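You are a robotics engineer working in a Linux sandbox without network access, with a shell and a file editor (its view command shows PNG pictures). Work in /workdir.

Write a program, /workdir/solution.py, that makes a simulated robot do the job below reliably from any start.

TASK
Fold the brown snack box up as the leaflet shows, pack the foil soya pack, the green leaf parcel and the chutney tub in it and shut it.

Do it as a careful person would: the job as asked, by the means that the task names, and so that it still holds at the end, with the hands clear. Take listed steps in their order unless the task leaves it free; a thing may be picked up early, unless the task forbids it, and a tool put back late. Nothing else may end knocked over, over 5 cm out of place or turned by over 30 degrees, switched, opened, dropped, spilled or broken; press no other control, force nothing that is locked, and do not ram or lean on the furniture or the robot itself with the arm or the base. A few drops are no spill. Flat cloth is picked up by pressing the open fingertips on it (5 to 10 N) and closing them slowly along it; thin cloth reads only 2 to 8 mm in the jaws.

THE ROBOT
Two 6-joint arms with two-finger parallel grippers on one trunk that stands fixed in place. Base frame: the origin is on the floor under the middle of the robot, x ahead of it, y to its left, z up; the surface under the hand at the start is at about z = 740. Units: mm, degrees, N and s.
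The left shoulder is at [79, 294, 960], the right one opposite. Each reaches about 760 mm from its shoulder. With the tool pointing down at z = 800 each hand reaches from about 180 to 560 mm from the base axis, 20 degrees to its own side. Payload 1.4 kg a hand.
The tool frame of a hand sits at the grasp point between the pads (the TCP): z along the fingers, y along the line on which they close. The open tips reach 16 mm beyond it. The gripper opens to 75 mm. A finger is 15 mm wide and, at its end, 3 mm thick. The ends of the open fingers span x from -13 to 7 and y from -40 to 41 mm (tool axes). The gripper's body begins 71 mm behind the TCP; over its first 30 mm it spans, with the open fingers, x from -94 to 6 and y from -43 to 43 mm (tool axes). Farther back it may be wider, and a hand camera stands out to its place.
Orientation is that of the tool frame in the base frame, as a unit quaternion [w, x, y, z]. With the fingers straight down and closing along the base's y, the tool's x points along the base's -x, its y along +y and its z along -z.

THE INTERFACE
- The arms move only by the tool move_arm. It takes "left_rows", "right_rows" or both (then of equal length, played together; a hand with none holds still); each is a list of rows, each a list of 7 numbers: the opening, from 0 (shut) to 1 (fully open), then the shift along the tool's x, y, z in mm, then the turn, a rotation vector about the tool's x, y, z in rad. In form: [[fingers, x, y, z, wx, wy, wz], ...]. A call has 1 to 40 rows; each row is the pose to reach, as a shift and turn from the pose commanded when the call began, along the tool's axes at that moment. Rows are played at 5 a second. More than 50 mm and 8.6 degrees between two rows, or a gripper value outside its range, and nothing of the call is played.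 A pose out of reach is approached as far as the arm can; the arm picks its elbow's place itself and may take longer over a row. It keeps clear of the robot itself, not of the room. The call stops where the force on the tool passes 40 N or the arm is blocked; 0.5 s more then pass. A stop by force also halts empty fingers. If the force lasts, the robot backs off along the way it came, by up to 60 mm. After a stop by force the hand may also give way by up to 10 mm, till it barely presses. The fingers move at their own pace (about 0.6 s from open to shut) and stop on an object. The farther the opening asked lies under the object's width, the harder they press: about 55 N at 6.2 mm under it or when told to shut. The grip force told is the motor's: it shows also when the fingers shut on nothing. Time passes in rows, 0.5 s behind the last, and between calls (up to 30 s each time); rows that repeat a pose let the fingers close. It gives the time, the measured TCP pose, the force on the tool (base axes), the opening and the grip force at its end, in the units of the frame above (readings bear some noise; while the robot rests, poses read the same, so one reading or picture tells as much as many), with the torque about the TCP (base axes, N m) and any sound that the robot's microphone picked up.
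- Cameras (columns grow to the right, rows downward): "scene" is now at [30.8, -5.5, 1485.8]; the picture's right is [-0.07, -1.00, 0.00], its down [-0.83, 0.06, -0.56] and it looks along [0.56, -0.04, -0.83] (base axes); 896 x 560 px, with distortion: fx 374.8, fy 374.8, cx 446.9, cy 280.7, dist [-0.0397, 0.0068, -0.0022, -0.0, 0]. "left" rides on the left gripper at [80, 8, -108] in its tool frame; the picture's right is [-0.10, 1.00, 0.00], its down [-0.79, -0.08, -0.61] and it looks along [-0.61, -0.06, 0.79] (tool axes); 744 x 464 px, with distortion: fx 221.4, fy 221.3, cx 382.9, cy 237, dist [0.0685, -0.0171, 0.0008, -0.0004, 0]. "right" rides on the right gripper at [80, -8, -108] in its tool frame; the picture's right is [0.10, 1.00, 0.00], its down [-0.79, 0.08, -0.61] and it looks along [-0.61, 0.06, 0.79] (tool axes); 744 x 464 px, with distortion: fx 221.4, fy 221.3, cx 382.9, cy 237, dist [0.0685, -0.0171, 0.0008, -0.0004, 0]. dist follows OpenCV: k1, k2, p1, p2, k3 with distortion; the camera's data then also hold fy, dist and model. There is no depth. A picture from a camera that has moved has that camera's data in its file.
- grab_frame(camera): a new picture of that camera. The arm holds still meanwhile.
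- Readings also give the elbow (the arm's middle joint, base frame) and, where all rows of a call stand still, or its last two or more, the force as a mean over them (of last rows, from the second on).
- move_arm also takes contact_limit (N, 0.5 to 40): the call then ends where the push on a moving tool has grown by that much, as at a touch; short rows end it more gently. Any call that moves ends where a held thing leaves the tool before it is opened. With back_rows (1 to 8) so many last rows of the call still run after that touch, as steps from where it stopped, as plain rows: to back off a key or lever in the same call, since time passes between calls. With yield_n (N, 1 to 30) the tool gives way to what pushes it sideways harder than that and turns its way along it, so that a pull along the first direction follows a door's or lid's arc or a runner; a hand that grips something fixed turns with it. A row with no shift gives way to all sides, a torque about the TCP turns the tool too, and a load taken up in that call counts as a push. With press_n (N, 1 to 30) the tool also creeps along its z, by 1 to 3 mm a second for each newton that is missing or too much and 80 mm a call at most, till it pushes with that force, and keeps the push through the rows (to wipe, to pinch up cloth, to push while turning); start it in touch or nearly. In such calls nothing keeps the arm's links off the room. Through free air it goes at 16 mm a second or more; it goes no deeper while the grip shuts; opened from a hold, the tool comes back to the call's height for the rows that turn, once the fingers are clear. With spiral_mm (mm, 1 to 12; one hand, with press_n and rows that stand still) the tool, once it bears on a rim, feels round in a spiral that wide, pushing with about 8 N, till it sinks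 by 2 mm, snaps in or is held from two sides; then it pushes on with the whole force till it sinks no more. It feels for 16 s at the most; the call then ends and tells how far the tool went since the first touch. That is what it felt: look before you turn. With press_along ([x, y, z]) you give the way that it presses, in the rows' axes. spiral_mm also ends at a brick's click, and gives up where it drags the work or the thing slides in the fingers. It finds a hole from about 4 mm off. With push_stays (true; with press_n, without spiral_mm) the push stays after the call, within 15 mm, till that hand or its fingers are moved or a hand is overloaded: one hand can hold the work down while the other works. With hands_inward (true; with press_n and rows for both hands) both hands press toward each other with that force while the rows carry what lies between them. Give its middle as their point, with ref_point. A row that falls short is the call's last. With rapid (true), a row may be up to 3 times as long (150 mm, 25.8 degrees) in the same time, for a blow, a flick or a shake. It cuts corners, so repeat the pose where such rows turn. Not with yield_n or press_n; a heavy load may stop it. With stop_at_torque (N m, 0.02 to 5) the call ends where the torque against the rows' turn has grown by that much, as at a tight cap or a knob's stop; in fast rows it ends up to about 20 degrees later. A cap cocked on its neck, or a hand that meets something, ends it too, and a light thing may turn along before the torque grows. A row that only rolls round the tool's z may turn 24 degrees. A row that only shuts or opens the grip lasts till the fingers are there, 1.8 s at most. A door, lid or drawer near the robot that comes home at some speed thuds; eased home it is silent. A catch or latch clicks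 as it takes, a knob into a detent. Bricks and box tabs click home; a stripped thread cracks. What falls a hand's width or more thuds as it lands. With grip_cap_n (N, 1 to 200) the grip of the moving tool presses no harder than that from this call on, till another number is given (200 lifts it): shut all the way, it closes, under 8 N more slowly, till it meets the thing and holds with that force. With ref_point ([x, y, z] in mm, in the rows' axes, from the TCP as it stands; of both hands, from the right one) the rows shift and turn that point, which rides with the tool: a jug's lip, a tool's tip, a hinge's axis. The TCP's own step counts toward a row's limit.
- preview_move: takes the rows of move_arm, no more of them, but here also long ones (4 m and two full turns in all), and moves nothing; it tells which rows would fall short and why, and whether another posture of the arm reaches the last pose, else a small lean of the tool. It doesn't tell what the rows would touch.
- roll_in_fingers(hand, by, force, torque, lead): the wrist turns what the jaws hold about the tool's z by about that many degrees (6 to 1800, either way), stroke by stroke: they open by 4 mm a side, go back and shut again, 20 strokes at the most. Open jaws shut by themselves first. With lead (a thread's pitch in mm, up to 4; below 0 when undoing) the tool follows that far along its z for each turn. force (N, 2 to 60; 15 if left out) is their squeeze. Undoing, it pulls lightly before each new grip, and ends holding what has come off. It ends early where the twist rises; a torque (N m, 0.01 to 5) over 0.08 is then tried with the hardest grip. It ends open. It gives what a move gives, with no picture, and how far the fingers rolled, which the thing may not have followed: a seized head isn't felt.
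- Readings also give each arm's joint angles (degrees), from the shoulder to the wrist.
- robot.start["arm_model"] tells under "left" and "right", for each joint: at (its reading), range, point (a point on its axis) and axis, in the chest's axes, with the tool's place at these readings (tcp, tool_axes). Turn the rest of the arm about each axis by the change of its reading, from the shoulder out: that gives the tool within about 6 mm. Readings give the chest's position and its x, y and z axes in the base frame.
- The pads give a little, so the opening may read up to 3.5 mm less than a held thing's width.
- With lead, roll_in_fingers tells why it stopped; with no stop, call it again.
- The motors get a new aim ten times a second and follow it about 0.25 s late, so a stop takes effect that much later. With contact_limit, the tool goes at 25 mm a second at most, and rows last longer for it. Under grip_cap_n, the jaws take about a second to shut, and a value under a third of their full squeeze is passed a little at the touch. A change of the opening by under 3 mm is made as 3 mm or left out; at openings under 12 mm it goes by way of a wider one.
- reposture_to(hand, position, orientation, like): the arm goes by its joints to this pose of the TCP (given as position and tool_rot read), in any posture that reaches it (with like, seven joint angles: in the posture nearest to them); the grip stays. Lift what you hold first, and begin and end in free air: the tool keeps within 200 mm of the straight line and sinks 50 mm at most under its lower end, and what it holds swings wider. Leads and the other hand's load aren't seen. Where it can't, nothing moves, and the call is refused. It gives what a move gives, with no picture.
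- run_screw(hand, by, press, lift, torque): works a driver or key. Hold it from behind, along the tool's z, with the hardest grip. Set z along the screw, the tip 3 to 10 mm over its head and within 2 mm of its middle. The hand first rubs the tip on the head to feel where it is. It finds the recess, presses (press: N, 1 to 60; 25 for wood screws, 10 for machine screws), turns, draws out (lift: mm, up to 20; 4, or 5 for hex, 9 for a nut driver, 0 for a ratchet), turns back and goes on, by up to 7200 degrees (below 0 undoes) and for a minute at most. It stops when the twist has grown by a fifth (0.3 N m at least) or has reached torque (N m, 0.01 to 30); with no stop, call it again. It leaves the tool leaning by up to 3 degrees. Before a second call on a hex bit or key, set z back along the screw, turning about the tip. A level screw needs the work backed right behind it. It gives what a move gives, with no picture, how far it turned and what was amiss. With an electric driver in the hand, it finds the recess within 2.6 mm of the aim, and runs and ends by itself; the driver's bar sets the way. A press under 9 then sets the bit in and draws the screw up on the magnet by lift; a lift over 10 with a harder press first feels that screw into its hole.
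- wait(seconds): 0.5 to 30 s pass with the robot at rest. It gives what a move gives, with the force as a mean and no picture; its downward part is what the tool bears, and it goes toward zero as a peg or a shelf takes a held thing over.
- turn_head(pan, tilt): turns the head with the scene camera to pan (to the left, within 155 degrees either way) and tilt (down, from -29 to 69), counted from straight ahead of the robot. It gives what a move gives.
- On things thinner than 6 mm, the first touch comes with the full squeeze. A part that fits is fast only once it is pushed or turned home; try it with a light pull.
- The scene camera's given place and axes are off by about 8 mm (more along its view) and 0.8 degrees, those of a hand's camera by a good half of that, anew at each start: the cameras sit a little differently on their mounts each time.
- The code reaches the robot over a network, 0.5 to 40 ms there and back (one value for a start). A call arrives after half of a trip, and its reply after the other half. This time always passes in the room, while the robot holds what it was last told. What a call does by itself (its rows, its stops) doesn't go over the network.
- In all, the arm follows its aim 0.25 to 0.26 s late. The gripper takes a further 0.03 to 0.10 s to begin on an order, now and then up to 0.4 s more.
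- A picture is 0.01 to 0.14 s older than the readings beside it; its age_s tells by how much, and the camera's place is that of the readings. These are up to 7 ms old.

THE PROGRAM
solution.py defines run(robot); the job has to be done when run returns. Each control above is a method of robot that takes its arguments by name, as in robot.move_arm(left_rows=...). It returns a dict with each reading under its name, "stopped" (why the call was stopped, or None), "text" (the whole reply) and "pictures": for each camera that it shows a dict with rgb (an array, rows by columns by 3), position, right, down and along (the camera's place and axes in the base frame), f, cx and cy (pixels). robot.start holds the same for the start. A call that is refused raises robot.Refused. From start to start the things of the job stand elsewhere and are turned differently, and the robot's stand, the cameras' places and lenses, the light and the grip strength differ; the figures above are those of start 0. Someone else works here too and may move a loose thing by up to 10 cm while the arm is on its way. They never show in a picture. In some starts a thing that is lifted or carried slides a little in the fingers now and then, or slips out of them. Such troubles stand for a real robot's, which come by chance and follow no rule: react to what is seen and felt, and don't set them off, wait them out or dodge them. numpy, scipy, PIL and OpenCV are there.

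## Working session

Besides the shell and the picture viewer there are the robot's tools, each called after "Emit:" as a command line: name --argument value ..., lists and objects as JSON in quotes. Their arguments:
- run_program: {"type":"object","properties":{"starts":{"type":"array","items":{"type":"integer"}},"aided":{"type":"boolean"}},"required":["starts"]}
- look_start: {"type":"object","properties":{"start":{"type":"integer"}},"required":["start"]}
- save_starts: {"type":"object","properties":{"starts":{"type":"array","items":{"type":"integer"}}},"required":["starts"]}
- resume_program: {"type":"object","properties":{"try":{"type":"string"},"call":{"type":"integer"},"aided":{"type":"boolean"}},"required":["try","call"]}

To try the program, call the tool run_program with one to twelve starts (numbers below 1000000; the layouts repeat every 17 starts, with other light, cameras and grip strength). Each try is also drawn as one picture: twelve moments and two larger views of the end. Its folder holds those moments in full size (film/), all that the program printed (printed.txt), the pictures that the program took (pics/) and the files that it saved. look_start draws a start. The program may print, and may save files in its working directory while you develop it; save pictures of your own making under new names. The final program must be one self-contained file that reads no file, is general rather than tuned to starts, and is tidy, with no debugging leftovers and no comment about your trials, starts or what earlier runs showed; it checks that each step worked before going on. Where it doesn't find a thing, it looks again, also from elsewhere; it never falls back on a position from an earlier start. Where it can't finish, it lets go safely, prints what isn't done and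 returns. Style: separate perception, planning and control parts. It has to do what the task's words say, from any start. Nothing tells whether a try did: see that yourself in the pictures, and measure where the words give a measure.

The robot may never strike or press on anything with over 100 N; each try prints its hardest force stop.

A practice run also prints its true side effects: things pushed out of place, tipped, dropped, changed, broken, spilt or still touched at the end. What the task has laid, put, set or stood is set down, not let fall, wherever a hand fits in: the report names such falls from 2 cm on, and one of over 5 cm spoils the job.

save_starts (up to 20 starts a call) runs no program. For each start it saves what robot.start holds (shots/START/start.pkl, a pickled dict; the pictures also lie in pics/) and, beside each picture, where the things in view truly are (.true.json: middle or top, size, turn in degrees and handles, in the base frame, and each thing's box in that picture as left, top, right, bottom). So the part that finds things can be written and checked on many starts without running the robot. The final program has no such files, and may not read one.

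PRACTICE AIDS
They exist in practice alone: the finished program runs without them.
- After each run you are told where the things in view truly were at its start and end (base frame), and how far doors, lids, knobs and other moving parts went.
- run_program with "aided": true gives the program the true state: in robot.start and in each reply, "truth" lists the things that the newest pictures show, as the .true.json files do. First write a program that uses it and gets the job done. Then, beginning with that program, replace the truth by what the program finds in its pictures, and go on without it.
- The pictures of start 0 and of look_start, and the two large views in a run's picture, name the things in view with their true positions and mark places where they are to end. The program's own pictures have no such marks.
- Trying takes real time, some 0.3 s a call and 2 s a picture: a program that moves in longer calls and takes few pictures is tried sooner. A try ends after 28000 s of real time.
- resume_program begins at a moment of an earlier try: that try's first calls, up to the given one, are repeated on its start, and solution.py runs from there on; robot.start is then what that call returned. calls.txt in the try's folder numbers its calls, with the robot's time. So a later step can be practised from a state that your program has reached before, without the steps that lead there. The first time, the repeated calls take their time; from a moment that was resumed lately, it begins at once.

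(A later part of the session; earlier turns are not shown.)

```bash
cd /workdir/src; cat b_perception.py
```

```text
# ======================================================================================
# Perception
# ======================================================================================

class Picture:
    """A camera picture with its lens model. Without a better pose, it takes the one the robot gives."""

    TABLE_COLOUR = np.float32([80, 104, 88])  # light and colour cast are scaled to give this

    def __init__(self, data, camera=None):
        self.focal = np.array([data["f"], data.get("fy", data["f"])], float)
        self.centre = np.array([data["cx"], data["cy"]], float)
        self.dist = np.array(data.get("dist", np.zeros(5)), float)
        axes = np.array([data["right"], data["down"], data["along"]], float).T
        self.camera = camera or Pose(data["position"], Rotation.from_matrix(axes).as_matrix())
        rgb = cv2.GaussianBlur(np.asarray(data["rgb"], np.float32), (0, 0), 0.7)
        greenish = (rgb[..., 1] > np.max(rgb * [1.14, 0, 1], 2) + 3) & (rgb[..., 2] > 0.65 * rgb[..., 1])
        self.rgb = rgb * self.TABLE_COLOUR / np.median(rgb[greenish], 0) if greenish.mean() > 0.02 else rgb
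        red, green = self.rgb[..., 0], self.rgb[..., 1]
        self.warmth = (red - green) / (red + green + 20)  # above 0 on card, below 0 on the table
        self.light = np.log(red + green + 30)

    @cached_property
    def masks(self):
        red, green, blue = np.moveaxis(self.rgb, 2, 0)
        leaf = (green > 1.25 * red) & (green > 1.7 * blue)
        table = (self.warmth < -0.06) & (blue < 1.1 * green) & (green > 40) & ~leaf
        pale = (self.warmth > -0.05) & (blue > 0.73 * red) & (green > 120)
        card = (self.warmth > 0.055) & (self.warmth < 0.25) & ~pale
        return {"leaf": leaf, "table": table, "pale": pale, "card": card, "red": self.warmth > 0.25,
                "bare table": cv2.erode(table.astype(np.uint8), disc(7))}

    def shows(self, colour, points):
        """Whether the picture has this colour at each point."""
        return sample(self.masks[colour].astype(np.float32), self.project(points)) > 0.5

    def project(self, points, camera=None):
        """The pixels of points; those that are not in front of the camera land far outside."""
        local = (camera or self.camera).inverse()(points)
        in_front = local[..., 2] > 0.42 * np.linalg.norm(local, axis=-1)
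        depth = np.where(in_front, local[..., 2], np.inf)
        x, y = local[..., 0] / depth, local[..., 1] / depth
        k1, k2, p1, p2, k3 = self.dist
        r2 = x * x + y * y
        scale = 1 + r2 * (k1 + r2 * (k2 + r2 * k3))
        bent = np.stack([x * scale + 2 * p1 * x * y + p2 * (r2 + 2 * x * x),
                         y * scale + p1 * (r2 + 2 * y * y) + 2 * p2 * x * y], -1)
        return np.where(in_front[..., None], bent * self.focal + self.centre, -1000.0)

    def image_normals(self, points, along, outward, camera=None):
        """Pixels of edge points, and the directions in the picture that lead out across the edge."""
        pixels, ahead, beside = self.project([points, points + along, points + outward], camera)
        tangent, normal = unit(ahead - pixels), beside - pixels
        return pixels, unit(normal - tangent * dot(normal, tangent))


def sample(image, pixels, order=1):
    return map_coordinates(image, [pixels[..., 1], pixels[..., 0]], order=order, cval=0)


def robust_fit(residuals, x, prior, scale, rounds=4):
    """Gauss-Newton with Cauchy weights and a zero-mean prior. Gives the fit and its covariance."""
    x = np.array(x, float)
    stiffness = np.diag(1 / np.square(np.asarray(prior, float)))
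    for _ in range(rounds):
        r = residuals(x)
        J = np.stack([(residuals(x + step) - r) / 0.01 for step in np.eye(len(x)) * 0.01], 1)
        weighted = J / (1 + (r / scale)**2)[:, None]
        covariance = np.linalg.inv(weighted.T @ J + stiffness)
        x -= covariance @ (weighted.T @ r + stiffness @ x)
    return x, covariance


def card_edges(picture, pixels, normals, reach):
    """Where card gives way to table along each normal, and whether it does."""
    steps = np.arange(-reach - 3, reach + 3.1, 0.5)
    lines = sample(picture.warmth, pixels[:, None] + normals[:, None] * steps[:, None])
    inner, outer = lines[:, :-12], lines[:, 12:]
    fall = np.where((inner > 0.03) & (outer < -0.04), lines[:, 4:-8] - lines[:, 8:-4], 0)
    rows, best = np.arange(len(pixels)), fall.argmax(1)
    inner, outer = inner[rows, best, None], outer[rows, best, None]
    cover = np.clip((lines[rows[:, None], best[:, None] + np.arange(13)] - outer) / (inner - outer + 1e-9), 0, 1)
    offset = steps[best] + (cover.sum(1) - 0.5) / 2
    return pixels + normals * offset[:, None], fall[rows, best] > 0.04


def locate_camera(picture, guess, prior=(20, 20, 20, 6, 6, 6), reaches=(26, 16, 8, 4, 3, 2)):
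    """A camera's pose in the frame of the flat blank and its covariance, or None."""
    points, outward = outline_samples()
    points[:, 2] = CARD * (np.sum((guess.p - points) * outward, 1) < 0)
    x = np.zeros(6)
    for reach in reaches:
        pixels, normals = picture.image_normals(points, np.cross(Z, outward), outward, guess.nudged(x))
        edges, found = card_edges(picture, pixels, normals, reach)
        if found.sum() < 60:
            return None

        def misses(x):
            return np.sum((picture.project(points[found], guess.nudged(x)) - edges[found]) * normals[found], 1)

        x, covariance = robust_fit(misses, x, prior, 0.3 + reach / 8)
    if np.mean(np.abs(misses(x)) < 1) < 0.75:
        return None
    return guess.nudged(x), covariance


def locate_mount(pictures, guess):
    """A hand camera's true pose in its tool frame, from the outline of the open fingers."""
    corners = np.array([(6, 56.6, -35), (6, 44.6, -4), (6, 42.1, 15), (7.6, 38.3, 16), (7.6, 39.7, 16),
                        (7.6, 37.5, 16), (-5.7, 37.5, 16), (-31.2, 37.5, -20)]) - [1.5, 0, 0.8]
    points, along = [], []
    for side in (1, -1):
        finger = corners * [1, side, 1]
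        for a, b, count in ((0, 1, 8), (1, 2, 8), (4, 3, 3), (5, 6, 5), (6, 7, 12)):
            points += [finger[a] + t * (finger[b] - finger[a]) for t in np.linspace(0.2, 0.8, count)]
            along += [side * unit(finger[b] - finger[a])] * count
    points, along = np.array(points), np.array(along)
    picture = pictures[0]
    brightness = np.mean([p.rgb.max(2) for p in pictures], 0)
    x = np.zeros(6)
    for reach in (22, 14, 8, 4, 3):
        pixels = picture.project(points, guess.nudged(x))
        normals = unit(picture.project(points + along, guess.nudged(x)) - pixels)[:, ::-1] * [-1, 1]
        steps = np.arange(-reach, reach + 0.1, 0.25)
        lines = sample(brightness, pixels[:, None] + normals[:, None] * steps[:, None], order=3)
        edges = pixels + normals * steps[np.gradient(lines, axis=1).argmax(1), None]
        x, _ = robust_fit(lambda x: 2 * np.sum((picture.project(points, guess.nudged(x)) - edges) * normals, 1),
                          x, [5, 5, 5, 0.4, 0.4, 0.4], reach / 2)
    return guess.nudged(x)


class ArmCalibration:
    """Tells where a tool truly is from where its motors read it.

    The model has an offset for each joint, an error of the arm's root, give under the arm's own
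    weight and a correction of the camera's mount. It is fitted to views of the flat blank.
    """

    PRIOR = np.r_[[2.5] * 6, 16, 10, 2, 0.4, 1.0, 1.0, 0.7, 6.0, [1.2] * 3, [0.2] * 3]
    SCATTER = np.diag(np.square([0.7, 0.7, 0.7, 0.15, 0.15, 0.15]))

    def __init__(self, hand, mount):
        self.hand, self.mount = hand, mount
        self.params = np.zeros(len(self.PRIOR))
        self.views = []

    def sag(self, q, params):
        tool, points, axes = arm_chain(self.hand, q)
        return -np.cross(axes, tool([-25, 0, -100]) - points)[:, 2] / 1000 * np.repeat(params[12:14], 3)

    def true_pose(self, q, params=None):
        params = self.params if params is None else params
        tool = arm_chain(self.hand, q + params[:6] + self.sag(q, params))[0]
        root = Pose(arm_root(self.hand))
        return root.nudged(params[6:12]) @ root.inverse() @ tool

    def unbent_joints(self, tool):
        """The readings for a true pose of the tool if the arm had no weight, and their margin."""
        root = Pose(arm_root(self.hand))
        return arm_joints(self.hand, root @ root.nudged(self.params[6:12]).inverse() @ tool, self.params[:6])

    def joints_for(self, tool):
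        """The readings at which the tool is truly at this pose."""
        q = self.unbent_joints(tool)[0]
        return q - self.sag(q, self.params)

    def camera(self, q, params=None):
        params = self.params if params is None else params
        return self.true_pose(q, params) @ self.mount.nudged(params[14:])

    def add_view(self, q, camera, covariance):
        whitening = np.linalg.inv(np.linalg.cholesky(0.25 * covariance + self.SCATTER))
        self.views.append((q, camera, whitening))

        def misses(params):
            return np.concatenate([w @ seen.step_to(self.camera(at, params)) for at, seen, w in self.views])

        for scale in (100, 3):
            self.params, _ = robust_fit(misses, self.params, self.PRIOR, scale, rounds=1)


def disc(diameter):
    return cv2.getStructuringElement(cv2.MORPH_ELLIPSE, (int(diameter) | 1,) * 2)


def contours(mask):
    """The outlines of a mask's patches, the largest first."""
    found = cv2.findContours(mask.astype(np.uint8), cv2.RETR_EXTERNAL, cv2.CHAIN_APPROX_NONE)[0]
    return sorted(found, key=cv2.contourArea, reverse=True)


class TopView:
    """A picture as seen from straight above, for things at one height over the table."""

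    STEP, CORNER = 1.5, np.array([100.0, -850.0])

    def __init__(self, picture, height=0.0):
        self.picture = picture
        cells = np.stack(np.meshgrid(np.arange(560), np.arange(1000)), -1)
        self.points = np.insert(self.CORNER + self.STEP * cells, 2, TABLE_Z + height, axis=-1)

    def mask(self, colour):
        return self.picture.shows(colour, self.points)

    def cleaned(self, mask, widest_gap, least_width):
        mask = cv2.morphologyEx(mask.astype(np.uint8), cv2.MORPH_CLOSE, disc(widest_gap / self.STEP))
        return cv2.morphologyEx(mask, cv2.MORPH_OPEN, disc(least_width / self.STEP)) > 0

    def outlines(self, mask):
        return [np.float32(self.CORNER + self.STEP * contour[:, 0]) for contour in contours(mask)]


def enclosing_rectangle(outline):
    """The pose (x along its length), length and width of the least rectangle round an outline."""
    middle, (first, second), yaw = cv2.minAreaRect(outline)
    return on_table(*middle, wrap(yaw + 90 * (first < second), 180)), max(first, second), min(first, second)


def find_table(picture):
    """The space over and under the table's top, or None."""
    view = TopView(picture)
    patches = [patch for patch in view.outlines(view.cleaned(view.mask("table"), 0, 15)) if cv2.contourArea(patch) > 3e4]
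    if not patches:
        return None
    pose, length, width = enclosing_rectangle(np.vstack(patches))
    return Block(pose, (length, width, 1000))


def find_leaflet(picture, table):
    """The leaflet's board, which leans back from its lower edge; or None."""
    view = TopView(picture)
    patches = view.outlines(view.cleaned(view.mask("pale") & (table.distances(view.points) < 0), 12, 0))
    if not patches or cv2.contourArea(patches[0]) < 1e4:
        return None
    hull = cv2.approxPolyDP(cv2.convexHull(patches[0]), 5, True)[:, 0]
    left, right = max(zip(hull, np.roll(hull, -1, 0)), key=lambda edge: edge[0][1] - edge[1][1])
    board = on_table(*(left + right) / 2, atan2(*(left - right)[::-1]) - 90) @ Pose(R=rotation(Y, 30))
    return Block(board @ Pose((70, 0, 150)), (150, np.linalg.norm(left - right) + 20, 320))


def find_blank(picture, table):
    """The rough pose of the flat blank, or None."""
    view = TopView(picture)
    patches = view.outlines(view.cleaned(view.mask("card") & (table.distances(view.points) < 5), 12, 20))
    if not patches or cv2.contourArea(patches[0]) < 8e4:
        return None
    middle, _, _ = enclosing_rectangle(patches[0])
    return on_table(*middle.p[:2], wrap(middle.yaw - 90, 180)) @ Pose(-(INNER_END + FLAP_END) / 2 * Y)


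def find_items(picture, table):
    """The things to pack that the picture shows whole, by name."""
    tops, middles = TopView(picture, ITEM_HEIGHT - 2), TopView(picture, ITEM_HEIGHT / 2)
    red = tops.mask("red")
    lid = tops.cleaned(red, 0, 22)
    label = (tops.mask("pale") | red) & (cv2.dilate(lid.astype(np.uint8), disc(5)) == 0)
    masks = {TUB: lid, SOYA: tops.cleaned(label, 10, 12), LEAF: middles.cleaned(middles.mask("leaf"), 12, 12)}
    items = {}
    for name, mask in masks.items():
        for pose, *size in map(enclosing_rectangle, tops.outlines(mask)):
            if np.abs(np.subtract(size, ITEM_SIZES[name])).max() < 20 and table.distances(pose.p) < 0:
                items.setdefault(name, Item(name, on_table(*pose.p[:2], 0) if name == TUB else pose))
    return items


class BoxView:
    """Compares a model of the box with one picture."""

    RIM = Rim(6.0)

    def __init__(self, picture):
        self.picture = picture
        over_table = np.zeros(picture.warmth.shape, np.uint8)
        patches = [patch for patch in contours(picture.masks["table"]) if cv2.contourArea(patch) > 1500]
        if patches:
            cv2.fillConvexPoly(over_table, cv2.convexHull(np.vstack(patches)), 1)
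        self.evidence = np.where(picture.masks["pale"], -1, np.clip((picture.warmth - 0.01) / 0.07, -1, over_table))

    def cover(self, box):
        """The area of card less the area of table within the box's silhouette."""
        silhouette = np.zeros(self.evidence.shape, np.uint8)
        corners = box.pose([np.resize(corners, (6, 3)) for _, _, corners in box.parts])
        for panel, pixels in zip(PANELS.values(), self.picture.project(corners)):
            if pixels.min() > -1000:
                cv2.fillConvexPoly(silhouette, np.int32(16 * pixels[:len(panel.corners)]), 1, shift=4)
        left, top, width, height = cv2.boundingRect(silhouette)
        window = np.s_[top:top + height, left:left + width]
        return np.sum(self.evidence[window] * silhouette[window])

    def visible_edges(self, box):
        """Which points of the rim the camera sees, their pixels and their normals in the picture."""
        points, along, outward = self.RIM.of(box)
        at_point, at_camera = box.offsets(points), box.offsets([self.picture.camera.p])
        share = at_point[:, :1] / (at_point[:, :1] - at_camera[:, :1] + 1e-9)
        crossing = (at_point + share * (at_camera - at_point))[:, 1:].max(1)
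        hidden = (share[:, 0] > 0) & (share[:, 0] < 1) & (np.abs(at_point[:, 0]) > 2) & (crossing < 1)
        flat = np.array([box.angles[name] < 25 for name in PANELS])[self.RIM.owner]
        seen = ~(hidden.any(0) | (flat & self.RIM.on_crease))
        return seen, *self.picture.image_normals(points[seen], along[seen], outward[seen])

    def edge_strength(self, pixels, normals, reach):
        """Steps along each normal, and how much the picture looks like an edge of card there."""
        steps = np.arange(-reach - 1, reach + 1.1, 0.5)
        line = pixels[:, None] + normals[:, None] * steps[:, None]
        warmth, light = sample(self.picture.warmth, line), sample(self.picture.light, line)
        cooling = np.maximum(warmth[:, :-4] - warmth[:, 4:], 0)
        return steps[2:-2], np.hypot(cooling / 0.07, (light[:, :-4] - light[:, 4:]) / 0.2)

    def agreement(self, box):
        """For each visible point of the rim: above 0 where the picture bears it out."""
        steps, strength = self.edge_strength(*self.visible_edges(box)[1:], 1.5)
        return np.max(np.tanh(strength**2) * (1 - (steps / 2.5)**2), 1) - 0.3

    def edge_misses(self, box, reach):
        """Finds the edges near the box's rim. Gives a function that tells by how much a box misses them."""
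        seen, pixels, normals = self.visible_edges(box)
        steps, strength = self.edge_strength(pixels, normals, reach)
        weights = (strength / (strength.max(1, keepdims=True) + 1e-9))**6 + 1e-9
        weights *= np.abs(steps - steps[strength.argmax(1), None]) < 1.3
        edges = pixels + normals * (weights @ steps / weights.sum(1))[:, None]
        trust = np.clip(strength.max(1) - 0.4, 0, 1)
        return lambda other: trust * dot(self.picture.project(self.RIM.of(other)[0][seen]) - edges, normals)[:, 0]


class BoxTracker:
    """Fits the pose and the creases of the box to pictures from several cameras."""

    MOVES = np.array([[x, y, 0, 0, 0, turn / 3] for x, y, turn in np.vstack([np.eye(3), -np.eye(3)])])

    def __init__(self, pictures):
        self.views = [BoxView(picture) for picture in pictures]

    def cover(self, box):
        return sum(view.cover(box) for view in self.views)

    def agreement(self, box):
        return np.concatenate([view.agreement(box) for view in self.views])

    def score(self, box):
        return self.cover(box) / 8 + self.agreement(box).sum()

    def slide_to_fit(self, box, steps):
        for step in steps:
            while True:
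                best = max([box] + [box.moved(box.pose.nudged(step * move)) for move in self.MOVES], key=self.cover)
                if best is box:
                    break
                box = best
        return box

    def refine(self, box, free, reaches):
        def changed(x):
            return Box(box.pose.nudged([x[0], x[1], 0, 0, 0, x[2]]),
                       {**box.angles, **{name: box.angles[name] + turn for name, turn in zip(free, x[3:])}})

        x = np.zeros(3 + len(free))
        for reach in reaches:
            measures = [view.edge_misses(changed(x), reach) for view in self.views]
            x, _ = robust_fit(lambda x: np.concatenate([misses(changed(x)) for misses in measures]),
                              x, [10, 10, 4] + [4] * len(free), 0.3 + reach / 6, rounds=2)
        return changed(x)

    def track(self, box, doubts=()):
        """The box as it is now, from what it should be. Each doubt lists angles that some creases may have."""
        for measure, steps in ((self.cover, (32, 16, 8)), (self.cover, (8, 4, 2)), (self.score, ())):
            for guesses in doubts:
                box = max([box] + [box.folded(angles) for angles in guesses], key=measure)
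            box = self.refine(self.slide_to_fit(box, steps), [], (3,))
        return self.refine(box, [name for guesses in doubts for name in guesses[0]], (3, 2, 1.5))
```

```bash
cd /workdir/src; cat c_planning.py
```

```text
# ======================================================================================
# Planning: aims, free space, and the search for a way to carry out a manoeuvre
# ======================================================================================

FINGERS_DOWN = np.diag([-1.0, 1.0, -1.0])
TIP = np.array([0.0, 0.0, TIP_LENGTH])


def attitude(yaw, lean=0.0, toward=0.0):
    """Fingers down, turned by yaw, with the wrist leaning toward a compass direction.

    At yaw 0 the jaws close along y, the camera is on the -x side and the gripper's body on +x.
    """
    return rotation([-sin(toward), cos(toward), 0], lean) @ rotation(Z, yaw) @ FINGERS_DOWN


class Aim:
    """Where a point of the tool is to be, how the tool stands, its opening and what it exerts there.

    With `shut` the jaws squeeze what fills that opening. `box` is the box as it should be by then.
    With `touching` the fingers may be on the table, on flat card and on the panels and things named.
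    """

    def __init__(self, place, R, opening=0.0, force=(0, 0, 0), point=TIP, moment=(0, 0, 0), shut=False, box=None,
                 touching=None):
        self.place, self.R, self.opening = np.asarray(place, float), R, opening
        self.force, self.point, self.moment = np.array([force, point, moment], float)
        self.shut, self.box, self.touching = shut, box, touching

    @property
    def tool(self):
        return Pose(self.place - self.R @ self.point, self.R)

    def but(self, **changes):
        return Aim(**{**vars(self), **changes})

    def about(self, point):
        """The same pose, given by another point of the tool."""
        return self.but(place=self.tool(point), point=point)

    def shifted(self, shift, **changes):
        return self.but(place=self.place + shift, **changes)

    def relaxed(self, **changes):
        return self.but(force=(0, 0, 0), moment=(0, 0, 0), **changes)

    def opened(self, opening, **changes):
        return self.relaxed(opening=opening, shut=False, **changes)

    def backed(self, distance):
        return self.relaxed().shifted(-distance * self.R[:, 2])

    def lifted(self, height):
        return self.relaxed().shifted(height * Z)

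    def landing(self):
        """The aims that set the tool down gently and then put this aim's load on."""
        return [*map(self.lifted, (8, 4, 1.5, 0)), *[self.but(force=n * unit(self.force)) for n in (1, 2.5)], self]

    def within(self, frame):
        """This aim, given in a frame, as seen from outside that frame."""
        return self.but(place=frame(self.place), R=frame.R @ self.R, force=frame.R @ self.force,
                        moment=frame.R @ self.moment)

    def toward(self, other, share):
        turn, start = Pose(R=self.R).step_to(Pose(R=other.R))[3:], self.tool(other.point)
        return other.but(place=start + share * (other.place - start), R=self.R @ rotation(turn, share),
                         force=self.force + share * (other.force - self.force),
                         moment=self.moment + share * (other.moment - self.moment))


# Parked, the hands are out of the head's view of the table and their cameras look at it from the sides.
PARKING = {hand: Aim((270, 435 * SIDE[hand], 950), attitude(0, 31, 120 * SIDE[hand]), JAW_SPAN) for hand in HANDS}


def stacked(aims, field):
    return np.array([getattr(aim, field) for aim in aims], float)


def tool_poses(aims):
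    return Pose([aim.tool.p for aim in aims], stacked(aims, "R"))


def ball_row(start, end, count):
    return np.linspace(start, end, count, axis=-2)


FINGER_BALLS = np.vstack([ball_row([0, 1, 12, 4], [0, 2, -4, 5], 3), ball_row([-1, 4, -14, 7], [-9, 17, -58, 16], 4),
                          ball_row([-11, 2, 3, 3], [-19, 3, -8, 4], 2), [[-42, 16, -58, 15]],
                          ball_row([-27, 4, -20, 6], [-75, 12, -60, 14], 4)])
BODY_BALLS = np.vstack([[[x, y, -86, 19] for x in (-12, -44, -76) for y in (-26, 0, 26)],
                        ball_row([-44, 0, -120, 34], [-44, 0, -180, 34], 3),
                        ball_row([0, 0, -125, 10], [70, 0, -120, 10], 4), [[88, 0, -118, 27]]])
HAND_BALLS = np.vstack([FINGER_BALLS, FINGER_BALLS * [1, -1, 1, 1], BODY_BALLS])
RADII = np.r_[HAND_BALLS[:, 3], np.linspace(42, 36, 3), np.linspace(76, 42, 6), np.linspace(48, 68, 5)]
IS_FINGER = np.arange(len(RADII)) < 2 * len(FINGER_BALLS)
BELOW_ELBOW = np.arange(len(RADII)) < len(RADII) - 5
JAW_TRAVEL = (np.sign(HAND_BALLS[:, 1]) * IS_FINGER[:len(HAND_BALLS)] / 2)[:, None] * Y


def arm_balls(hand, tools, openings):
    """For a stack of tool poses, the centres of balls that cover fingers, gripper, camera and arm."""
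    local = HAND_BALLS[:, :3] + openings[:, None, None] * JAW_TRAVEL
    _, points, axes = arm_chain(hand, arm_joints(hand, tools)[0])
    _, shoulder, elbow, knuckle, wrist, _ = points.swapaxes(0, 1)
    hump = elbow + 30 * unit(np.cross(knuckle - elbow, axes[:, 1]))
    motor = knuckle + 0.84 * (wrist - knuckle) + 68 * unit(np.cross(wrist - knuckle, axes[:, 1]))
    return np.hstack([local @ tools.R.swapaxes(1, 2) + tools.p[:, None], ball_row(knuckle, motor, 3),
                      ball_row(hump, knuckle, 6), ball_row(shoulder, elbow, 5)])


def gaps_between(first, second):
    """The least distances between two stacks of arms."""
    squares = dot(first, first) + dot(second, second).swapaxes(1, 2) - 2 * first @ second.swapaxes(1, 2)
    return np.min(np.sqrt(np.abs(squares)) - RADII - RADII[:, None], axis=(1, 2))


class Room:
    """What the arms and the box have to keep clear of. Gaps are in mm beyond a safe distance."""

    STAND = Block(Pose((-50, 0, 449)), (400, 1400, 898))

    def __init__(self, calibrations):
        self.calibrations = calibrations
        self.table = self.box = None
        self.things = {}

    def gaps(self, hand, aims, other_aims):
        """By kind of obstacle, the gap at each of a hand's aims while the other hand is at its own."""
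        tools, openings, other = tool_poses(aims), stacked(aims, "opening"), OTHER[hand]
        q, margin = self.calibrations[hand].unbent_joints(tools)
        strain = load_strain(hand, q, *(stacked(aims, field) for field in ("point", "force", "moment")))
        commands = arm_chain(hand, q + 1.1 * strain)[0]
        balls, commanded = arm_balls(hand, tools, openings), arm_balls(hand, commands, openings)
        at_work = np.array([aim.touching is not None for aim in aims])[:, None] & IS_FINGER
        on_table_top = (stacked(aims, "force")[:, 2] < 0) & (stacked(aims, "place")[:, 2] < TABLE_Z + 2 * CARD)

        def least(name, distances):
            spared = np.array([name in (aim.touching or ()) for aim in aims])[:, None]
            return np.where(at_work, np.where(spared, np.inf, 3 * (distances - RADII) + 8), distances - RADII).min(1)

        gaps = {"reach": np.minimum(2 * (margin - 4), 3 * arm_joints(hand, commands)[1]),
                "stand": (self.STAND.distances([balls, commanded]) - RADII)[..., BELOW_ELBOW].min((0, 2)) - 16,
                "table": np.where(at_work, np.inf, balls[..., 2] - RADII - TABLE_Z - CARD).min(1),
                "table's edge": np.where(on_table_top, -self.table.distances(stacked(aims, "place")) - 10, np.inf),
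                "other arm": gaps_between(
                    commanded, arm_balls(other, tool_poses(other_aims), stacked(other_aims, "opening"))) - 20}
        gaps.update({name: least(name, thing.distances(balls)) for name, thing in self.things.items()})
        boxes = np.array([aim.box or self.box for aim in aims])
        distances = np.full((len(PANELS), *at_work.shape), np.inf)
        for box in set(boxes):
            found = box.distances(balls[boxes == box].reshape(-1, 3)).reshape(len(PANELS), -1, len(RADII))
            distances[:, boxes == box] = np.where(box.raised[:, None, None], found, np.inf)
        return {**gaps, **{name: least(name, found) for name, found in zip(PANELS, distances)}}

    def clearances(self, hand, aims, other_aim):
        return np.min(list(self.gaps(hand, aims, [other_aim]).values()), 0)

    def box_gaps(self, boxes):
        """The gaps of the box itself. Where it is too near to something already, it may stay as near."""
        boxes = [self.box, *boxes]
        rims = np.array([COARSE_RIM.of(box)[0] for box in boxes])
        gaps = {name: thing.distances(rims).min(1) - 4 for name, thing in {**self.things, "stand": self.STAND}.items()}
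        gaps["table's edge"] = 15 - self.table.distances([box.corners("base") for box in boxes]).max(1)
        return {"box and " + name: np.where(gap > gap[0] - 1, np.inf, gap - min(gap[0], 0)) for name, gap in gaps.items()}


def plan_swing(hand, start, end):
    """A path on which all joints turn evenly, lifted where it would sag below a straight line."""
    first, last = arm_joints(hand, start.tool)[0], arm_joints(hand, end.tool)[0]
    count = 2 + int(np.max(np.abs(last - first) / [5, 5, 6, 8, 8, 8]))
    shares = np.arange(1, count) / count
    tools = arm_chain(hand, first + shares[:, None] * (last - first))[0]
    tools.p[:, 2] = np.maximum(tools.p[:, 2], (1 - shares) * start.tool.p[2] + shares * end.tool.p[2])
    return [end.relaxed(place=p + R @ TIP, R=R, point=TIP) for p, R in zip(tools.p, tools.R)] + [end]


def plan_transit(room, hand, start, end, other_aim):
    """A free path between two aims: direct, or by way of poses that are higher up or farther out."""
    def clearance(aims):
        return room.clearances(hand, [aim.relaxed(touching=None, box=end.box) for aim in aims], other_aim).min()

    needed = min(clearance([start, end]), 15) - 8
    direct = plan_swing(hand, start, end)
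    generator, best = np.random.default_rng(0), (clearance(direct), direct)
    for attempt in range(1, 200):
        if best[0] >= needed:
            break
        spread = min(1.0, 0.3 + attempt / 30)
        ways = [direct[len(direct) // 2]] if attempt % 2 else [start.relaxed(opening=end.opening), end]
        ways = [way.shifted(spread * generator.uniform([-60, -90, 0], [110, 90, 130]),
                            R=rotation(Y, -spread * generator.uniform(0, 30)) @ way.R) for way in ways]
        path = [aim for a, b in zip([start] + ways, ways + [end]) for aim in plan_swing(hand, a, b)]
        best = max(best, (clearance(path), path), key=lambda option: option[0])
    if best[0] < min(needed, 0) - 6:
        raise Failed(f"there is no free way for the {hand} hand")
    return best[1]


def plan_views(room, hand, count):
    """Varied poses from which a hand's camera sees much of the flat blank's outline."""
    outline, middle = room.box.pose(outline_samples(12.0)[0]), room.box.pose([0, -40, 0])
    generator, views = np.random.default_rng(0), []
    for _ in range(4000):
        place = generator.uniform([250, -330, 810], [580, 330, 900])
        aim = Aim(place, attitude(*generator.uniform([-170, 0, 0], [170, 50, 360])), JAW_SPAN)
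        sight = unit(aim.tool.inverse()(outline) - [80, 0, -108])
        seen = (sight @ [-0.61, 0, 0.79] > 0.62) & (sight @ [0.79, 0, 0.61] > -0.1) & (sight[:, 0] < 0.08)
        if seen.mean() > 0.5 and np.linalg.norm(place - middle) < 340 + max(0, -SIDE[hand] * middle[1] - 150):
            views.append(aim)
    joints, margins = arm_joints(hand, tool_poses(views))
    usable = np.flatnonzero((margins > 12) & (room.clearances(hand, views, PARKING[OTHER[hand]]) > 25))
    chosen, weighted = list(usable[:1]), joints * [3, 1, 1, 1, 1.5, 0.5]
    while len(chosen) < min(count, len(usable)):
        chosen.append(usable[np.linalg.norm(weighted[usable, None] - weighted[chosen], axis=2).min(1).argmax()])
    return [views[index] for index in sorted(chosen, key=lambda index: -joints[index, 5])]


class Rehearsal:
    """Stands in for the arms while a manoeuvre is thought through, and notes where they would go."""

    def __init__(self):
        self.aims, self.visits, self.needs = dict(PARKING), {hand: [] for hand in HANDS}, {}

    def move(self, routes, **_):
        for leg in zip(*routes.values()):
            self.aims.update(zip(routes, leg))
            for hand in routes:
                self.visits[hand].append((self.aims[hand], self.aims[OTHER[hand]]))

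    def go(self, hand, *aims, **_):
        self.move({hand: aims})

    def unloaded(self, hand):
        return self.aims[hand].relaxed()

    def miss(self, _):
        return np.zeros(3)

    def locate(self, _, item):
        return item

    def need(self, **gaps):
        self.needs.update(gaps)

    def ignore(self, *_, **__):
        """What does not lead a hand anywhere plays no part in a rehearsal."""

    reach = grasp = go
    settle = wait = confirm = clicked = ignore

    def least_gaps(self, room):
        found = [room.gaps(hand, *zip(*visits)) for hand, visits in self.visits.items() if visits]
        found.append(room.box_gaps({aim.box or room.box for visits in self.visits.values() for aim, _ in visits}))
        least = {}
        for name, gap in [entry for gaps in [*found, self.needs] for entry in gaps.items()]:
            least[name] = min(least.get(name, np.inf), np.min(gap))
        return least


class Near:
    """A setting that may stray from its best value, within a range and at a cost for each unit."""

    def __init__(self, best, low, high, cost):
        self.best, self.low, self.high, self.cost = best, low, high, cost

    def varied(self, value, change):
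        return float(np.clip(round(value + change * (self.high - self.low)), self.low, self.high))


class Plan:
    """A manoeuvre with all its settings, rated by their cost and by the room that it leaves."""

    AMPLE_GAP = 12.0

    def __init__(self, room, manoeuvre, settings, cost):
        self.manoeuvre, self.settings, self.box = manoeuvre, settings, room.box
        if "box_x" in settings:
            self.box = room.box.moved(on_table(settings["box_x"], settings["box_y"], settings["box_yaw"]))
        rehearsal = Rehearsal()
        self.outcome = self.run(rehearsal) or self.box
        self.gaps = rehearsal.least_gaps(room)
        self.clearance = min(self.gaps.values())
        self.penalty = cost + sum(0.6 * max(0, self.AMPLE_GAP - gap) + 4 * max(0, -gap) for gap in self.gaps.values())

    def run(self, arms):
        """Gives the box as the manoeuvre should leave it, or None if that is as before."""
        settings = {name: value for name, value in self.settings.items() if not name.startswith("box_")}
        return self.manoeuvre(arms, self.box, **settings)

    def __lt__(self, other):
        return self.penalty < other.penalty


def station(x, y, yaw):
    """Options that leave it to the search where the box is to stand."""
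    return {"box_x": Near(x, 300, 470, 0.03), "box_y": Near(y, -150, 70, 0.03), "box_yaw": Near(yaw, -45, 45, 0.08)}


def find_plan(room, manoeuvre, /, **options):
    """Search a manoeuvre's settings: each is a fixed value, a tuple of alternatives or a `Near`."""
    options = {**(manoeuvre.__kwdefaults__ or {}), **options}
    ranges = {name: option for name, option in options.items() if isinstance(option, Near)}
    choices = {name: option if isinstance(option, tuple) else [getattr(option, "best", option)]
               for name, option in options.items()}
    generator = np.random.default_rng(0)

    def rated(settings):
        return Plan(room, manoeuvre, settings, sum(n.cost * abs(settings[name] - n.best) for name, n in ranges.items()))

    def improved(plan, rounds, spread):
        for _ in range(rounds):
            names = generator.permutation(list(ranges))[:generator.integers(1, 5)]
            changes = {name: ranges[name].varied(plan.settings[name], spread * generator.normal()) for name in names}
            plan = min(plan, rated({**plan.settings, **changes}))
        return plan

    plans = [rated(dict(zip(choices, values))) for values in product(*choices.values())]
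    for count, effort, spread in ((8, 2, 0.4), (3, 6, 0.25), (1, 12, 0.12), (1, 6, 0.04)):
        if min(plans).penalty > 2:
            plans = [improved(plan, effort * len(ranges), spread) for plan in sorted(plans)[:count]]
    return min(plans)
```

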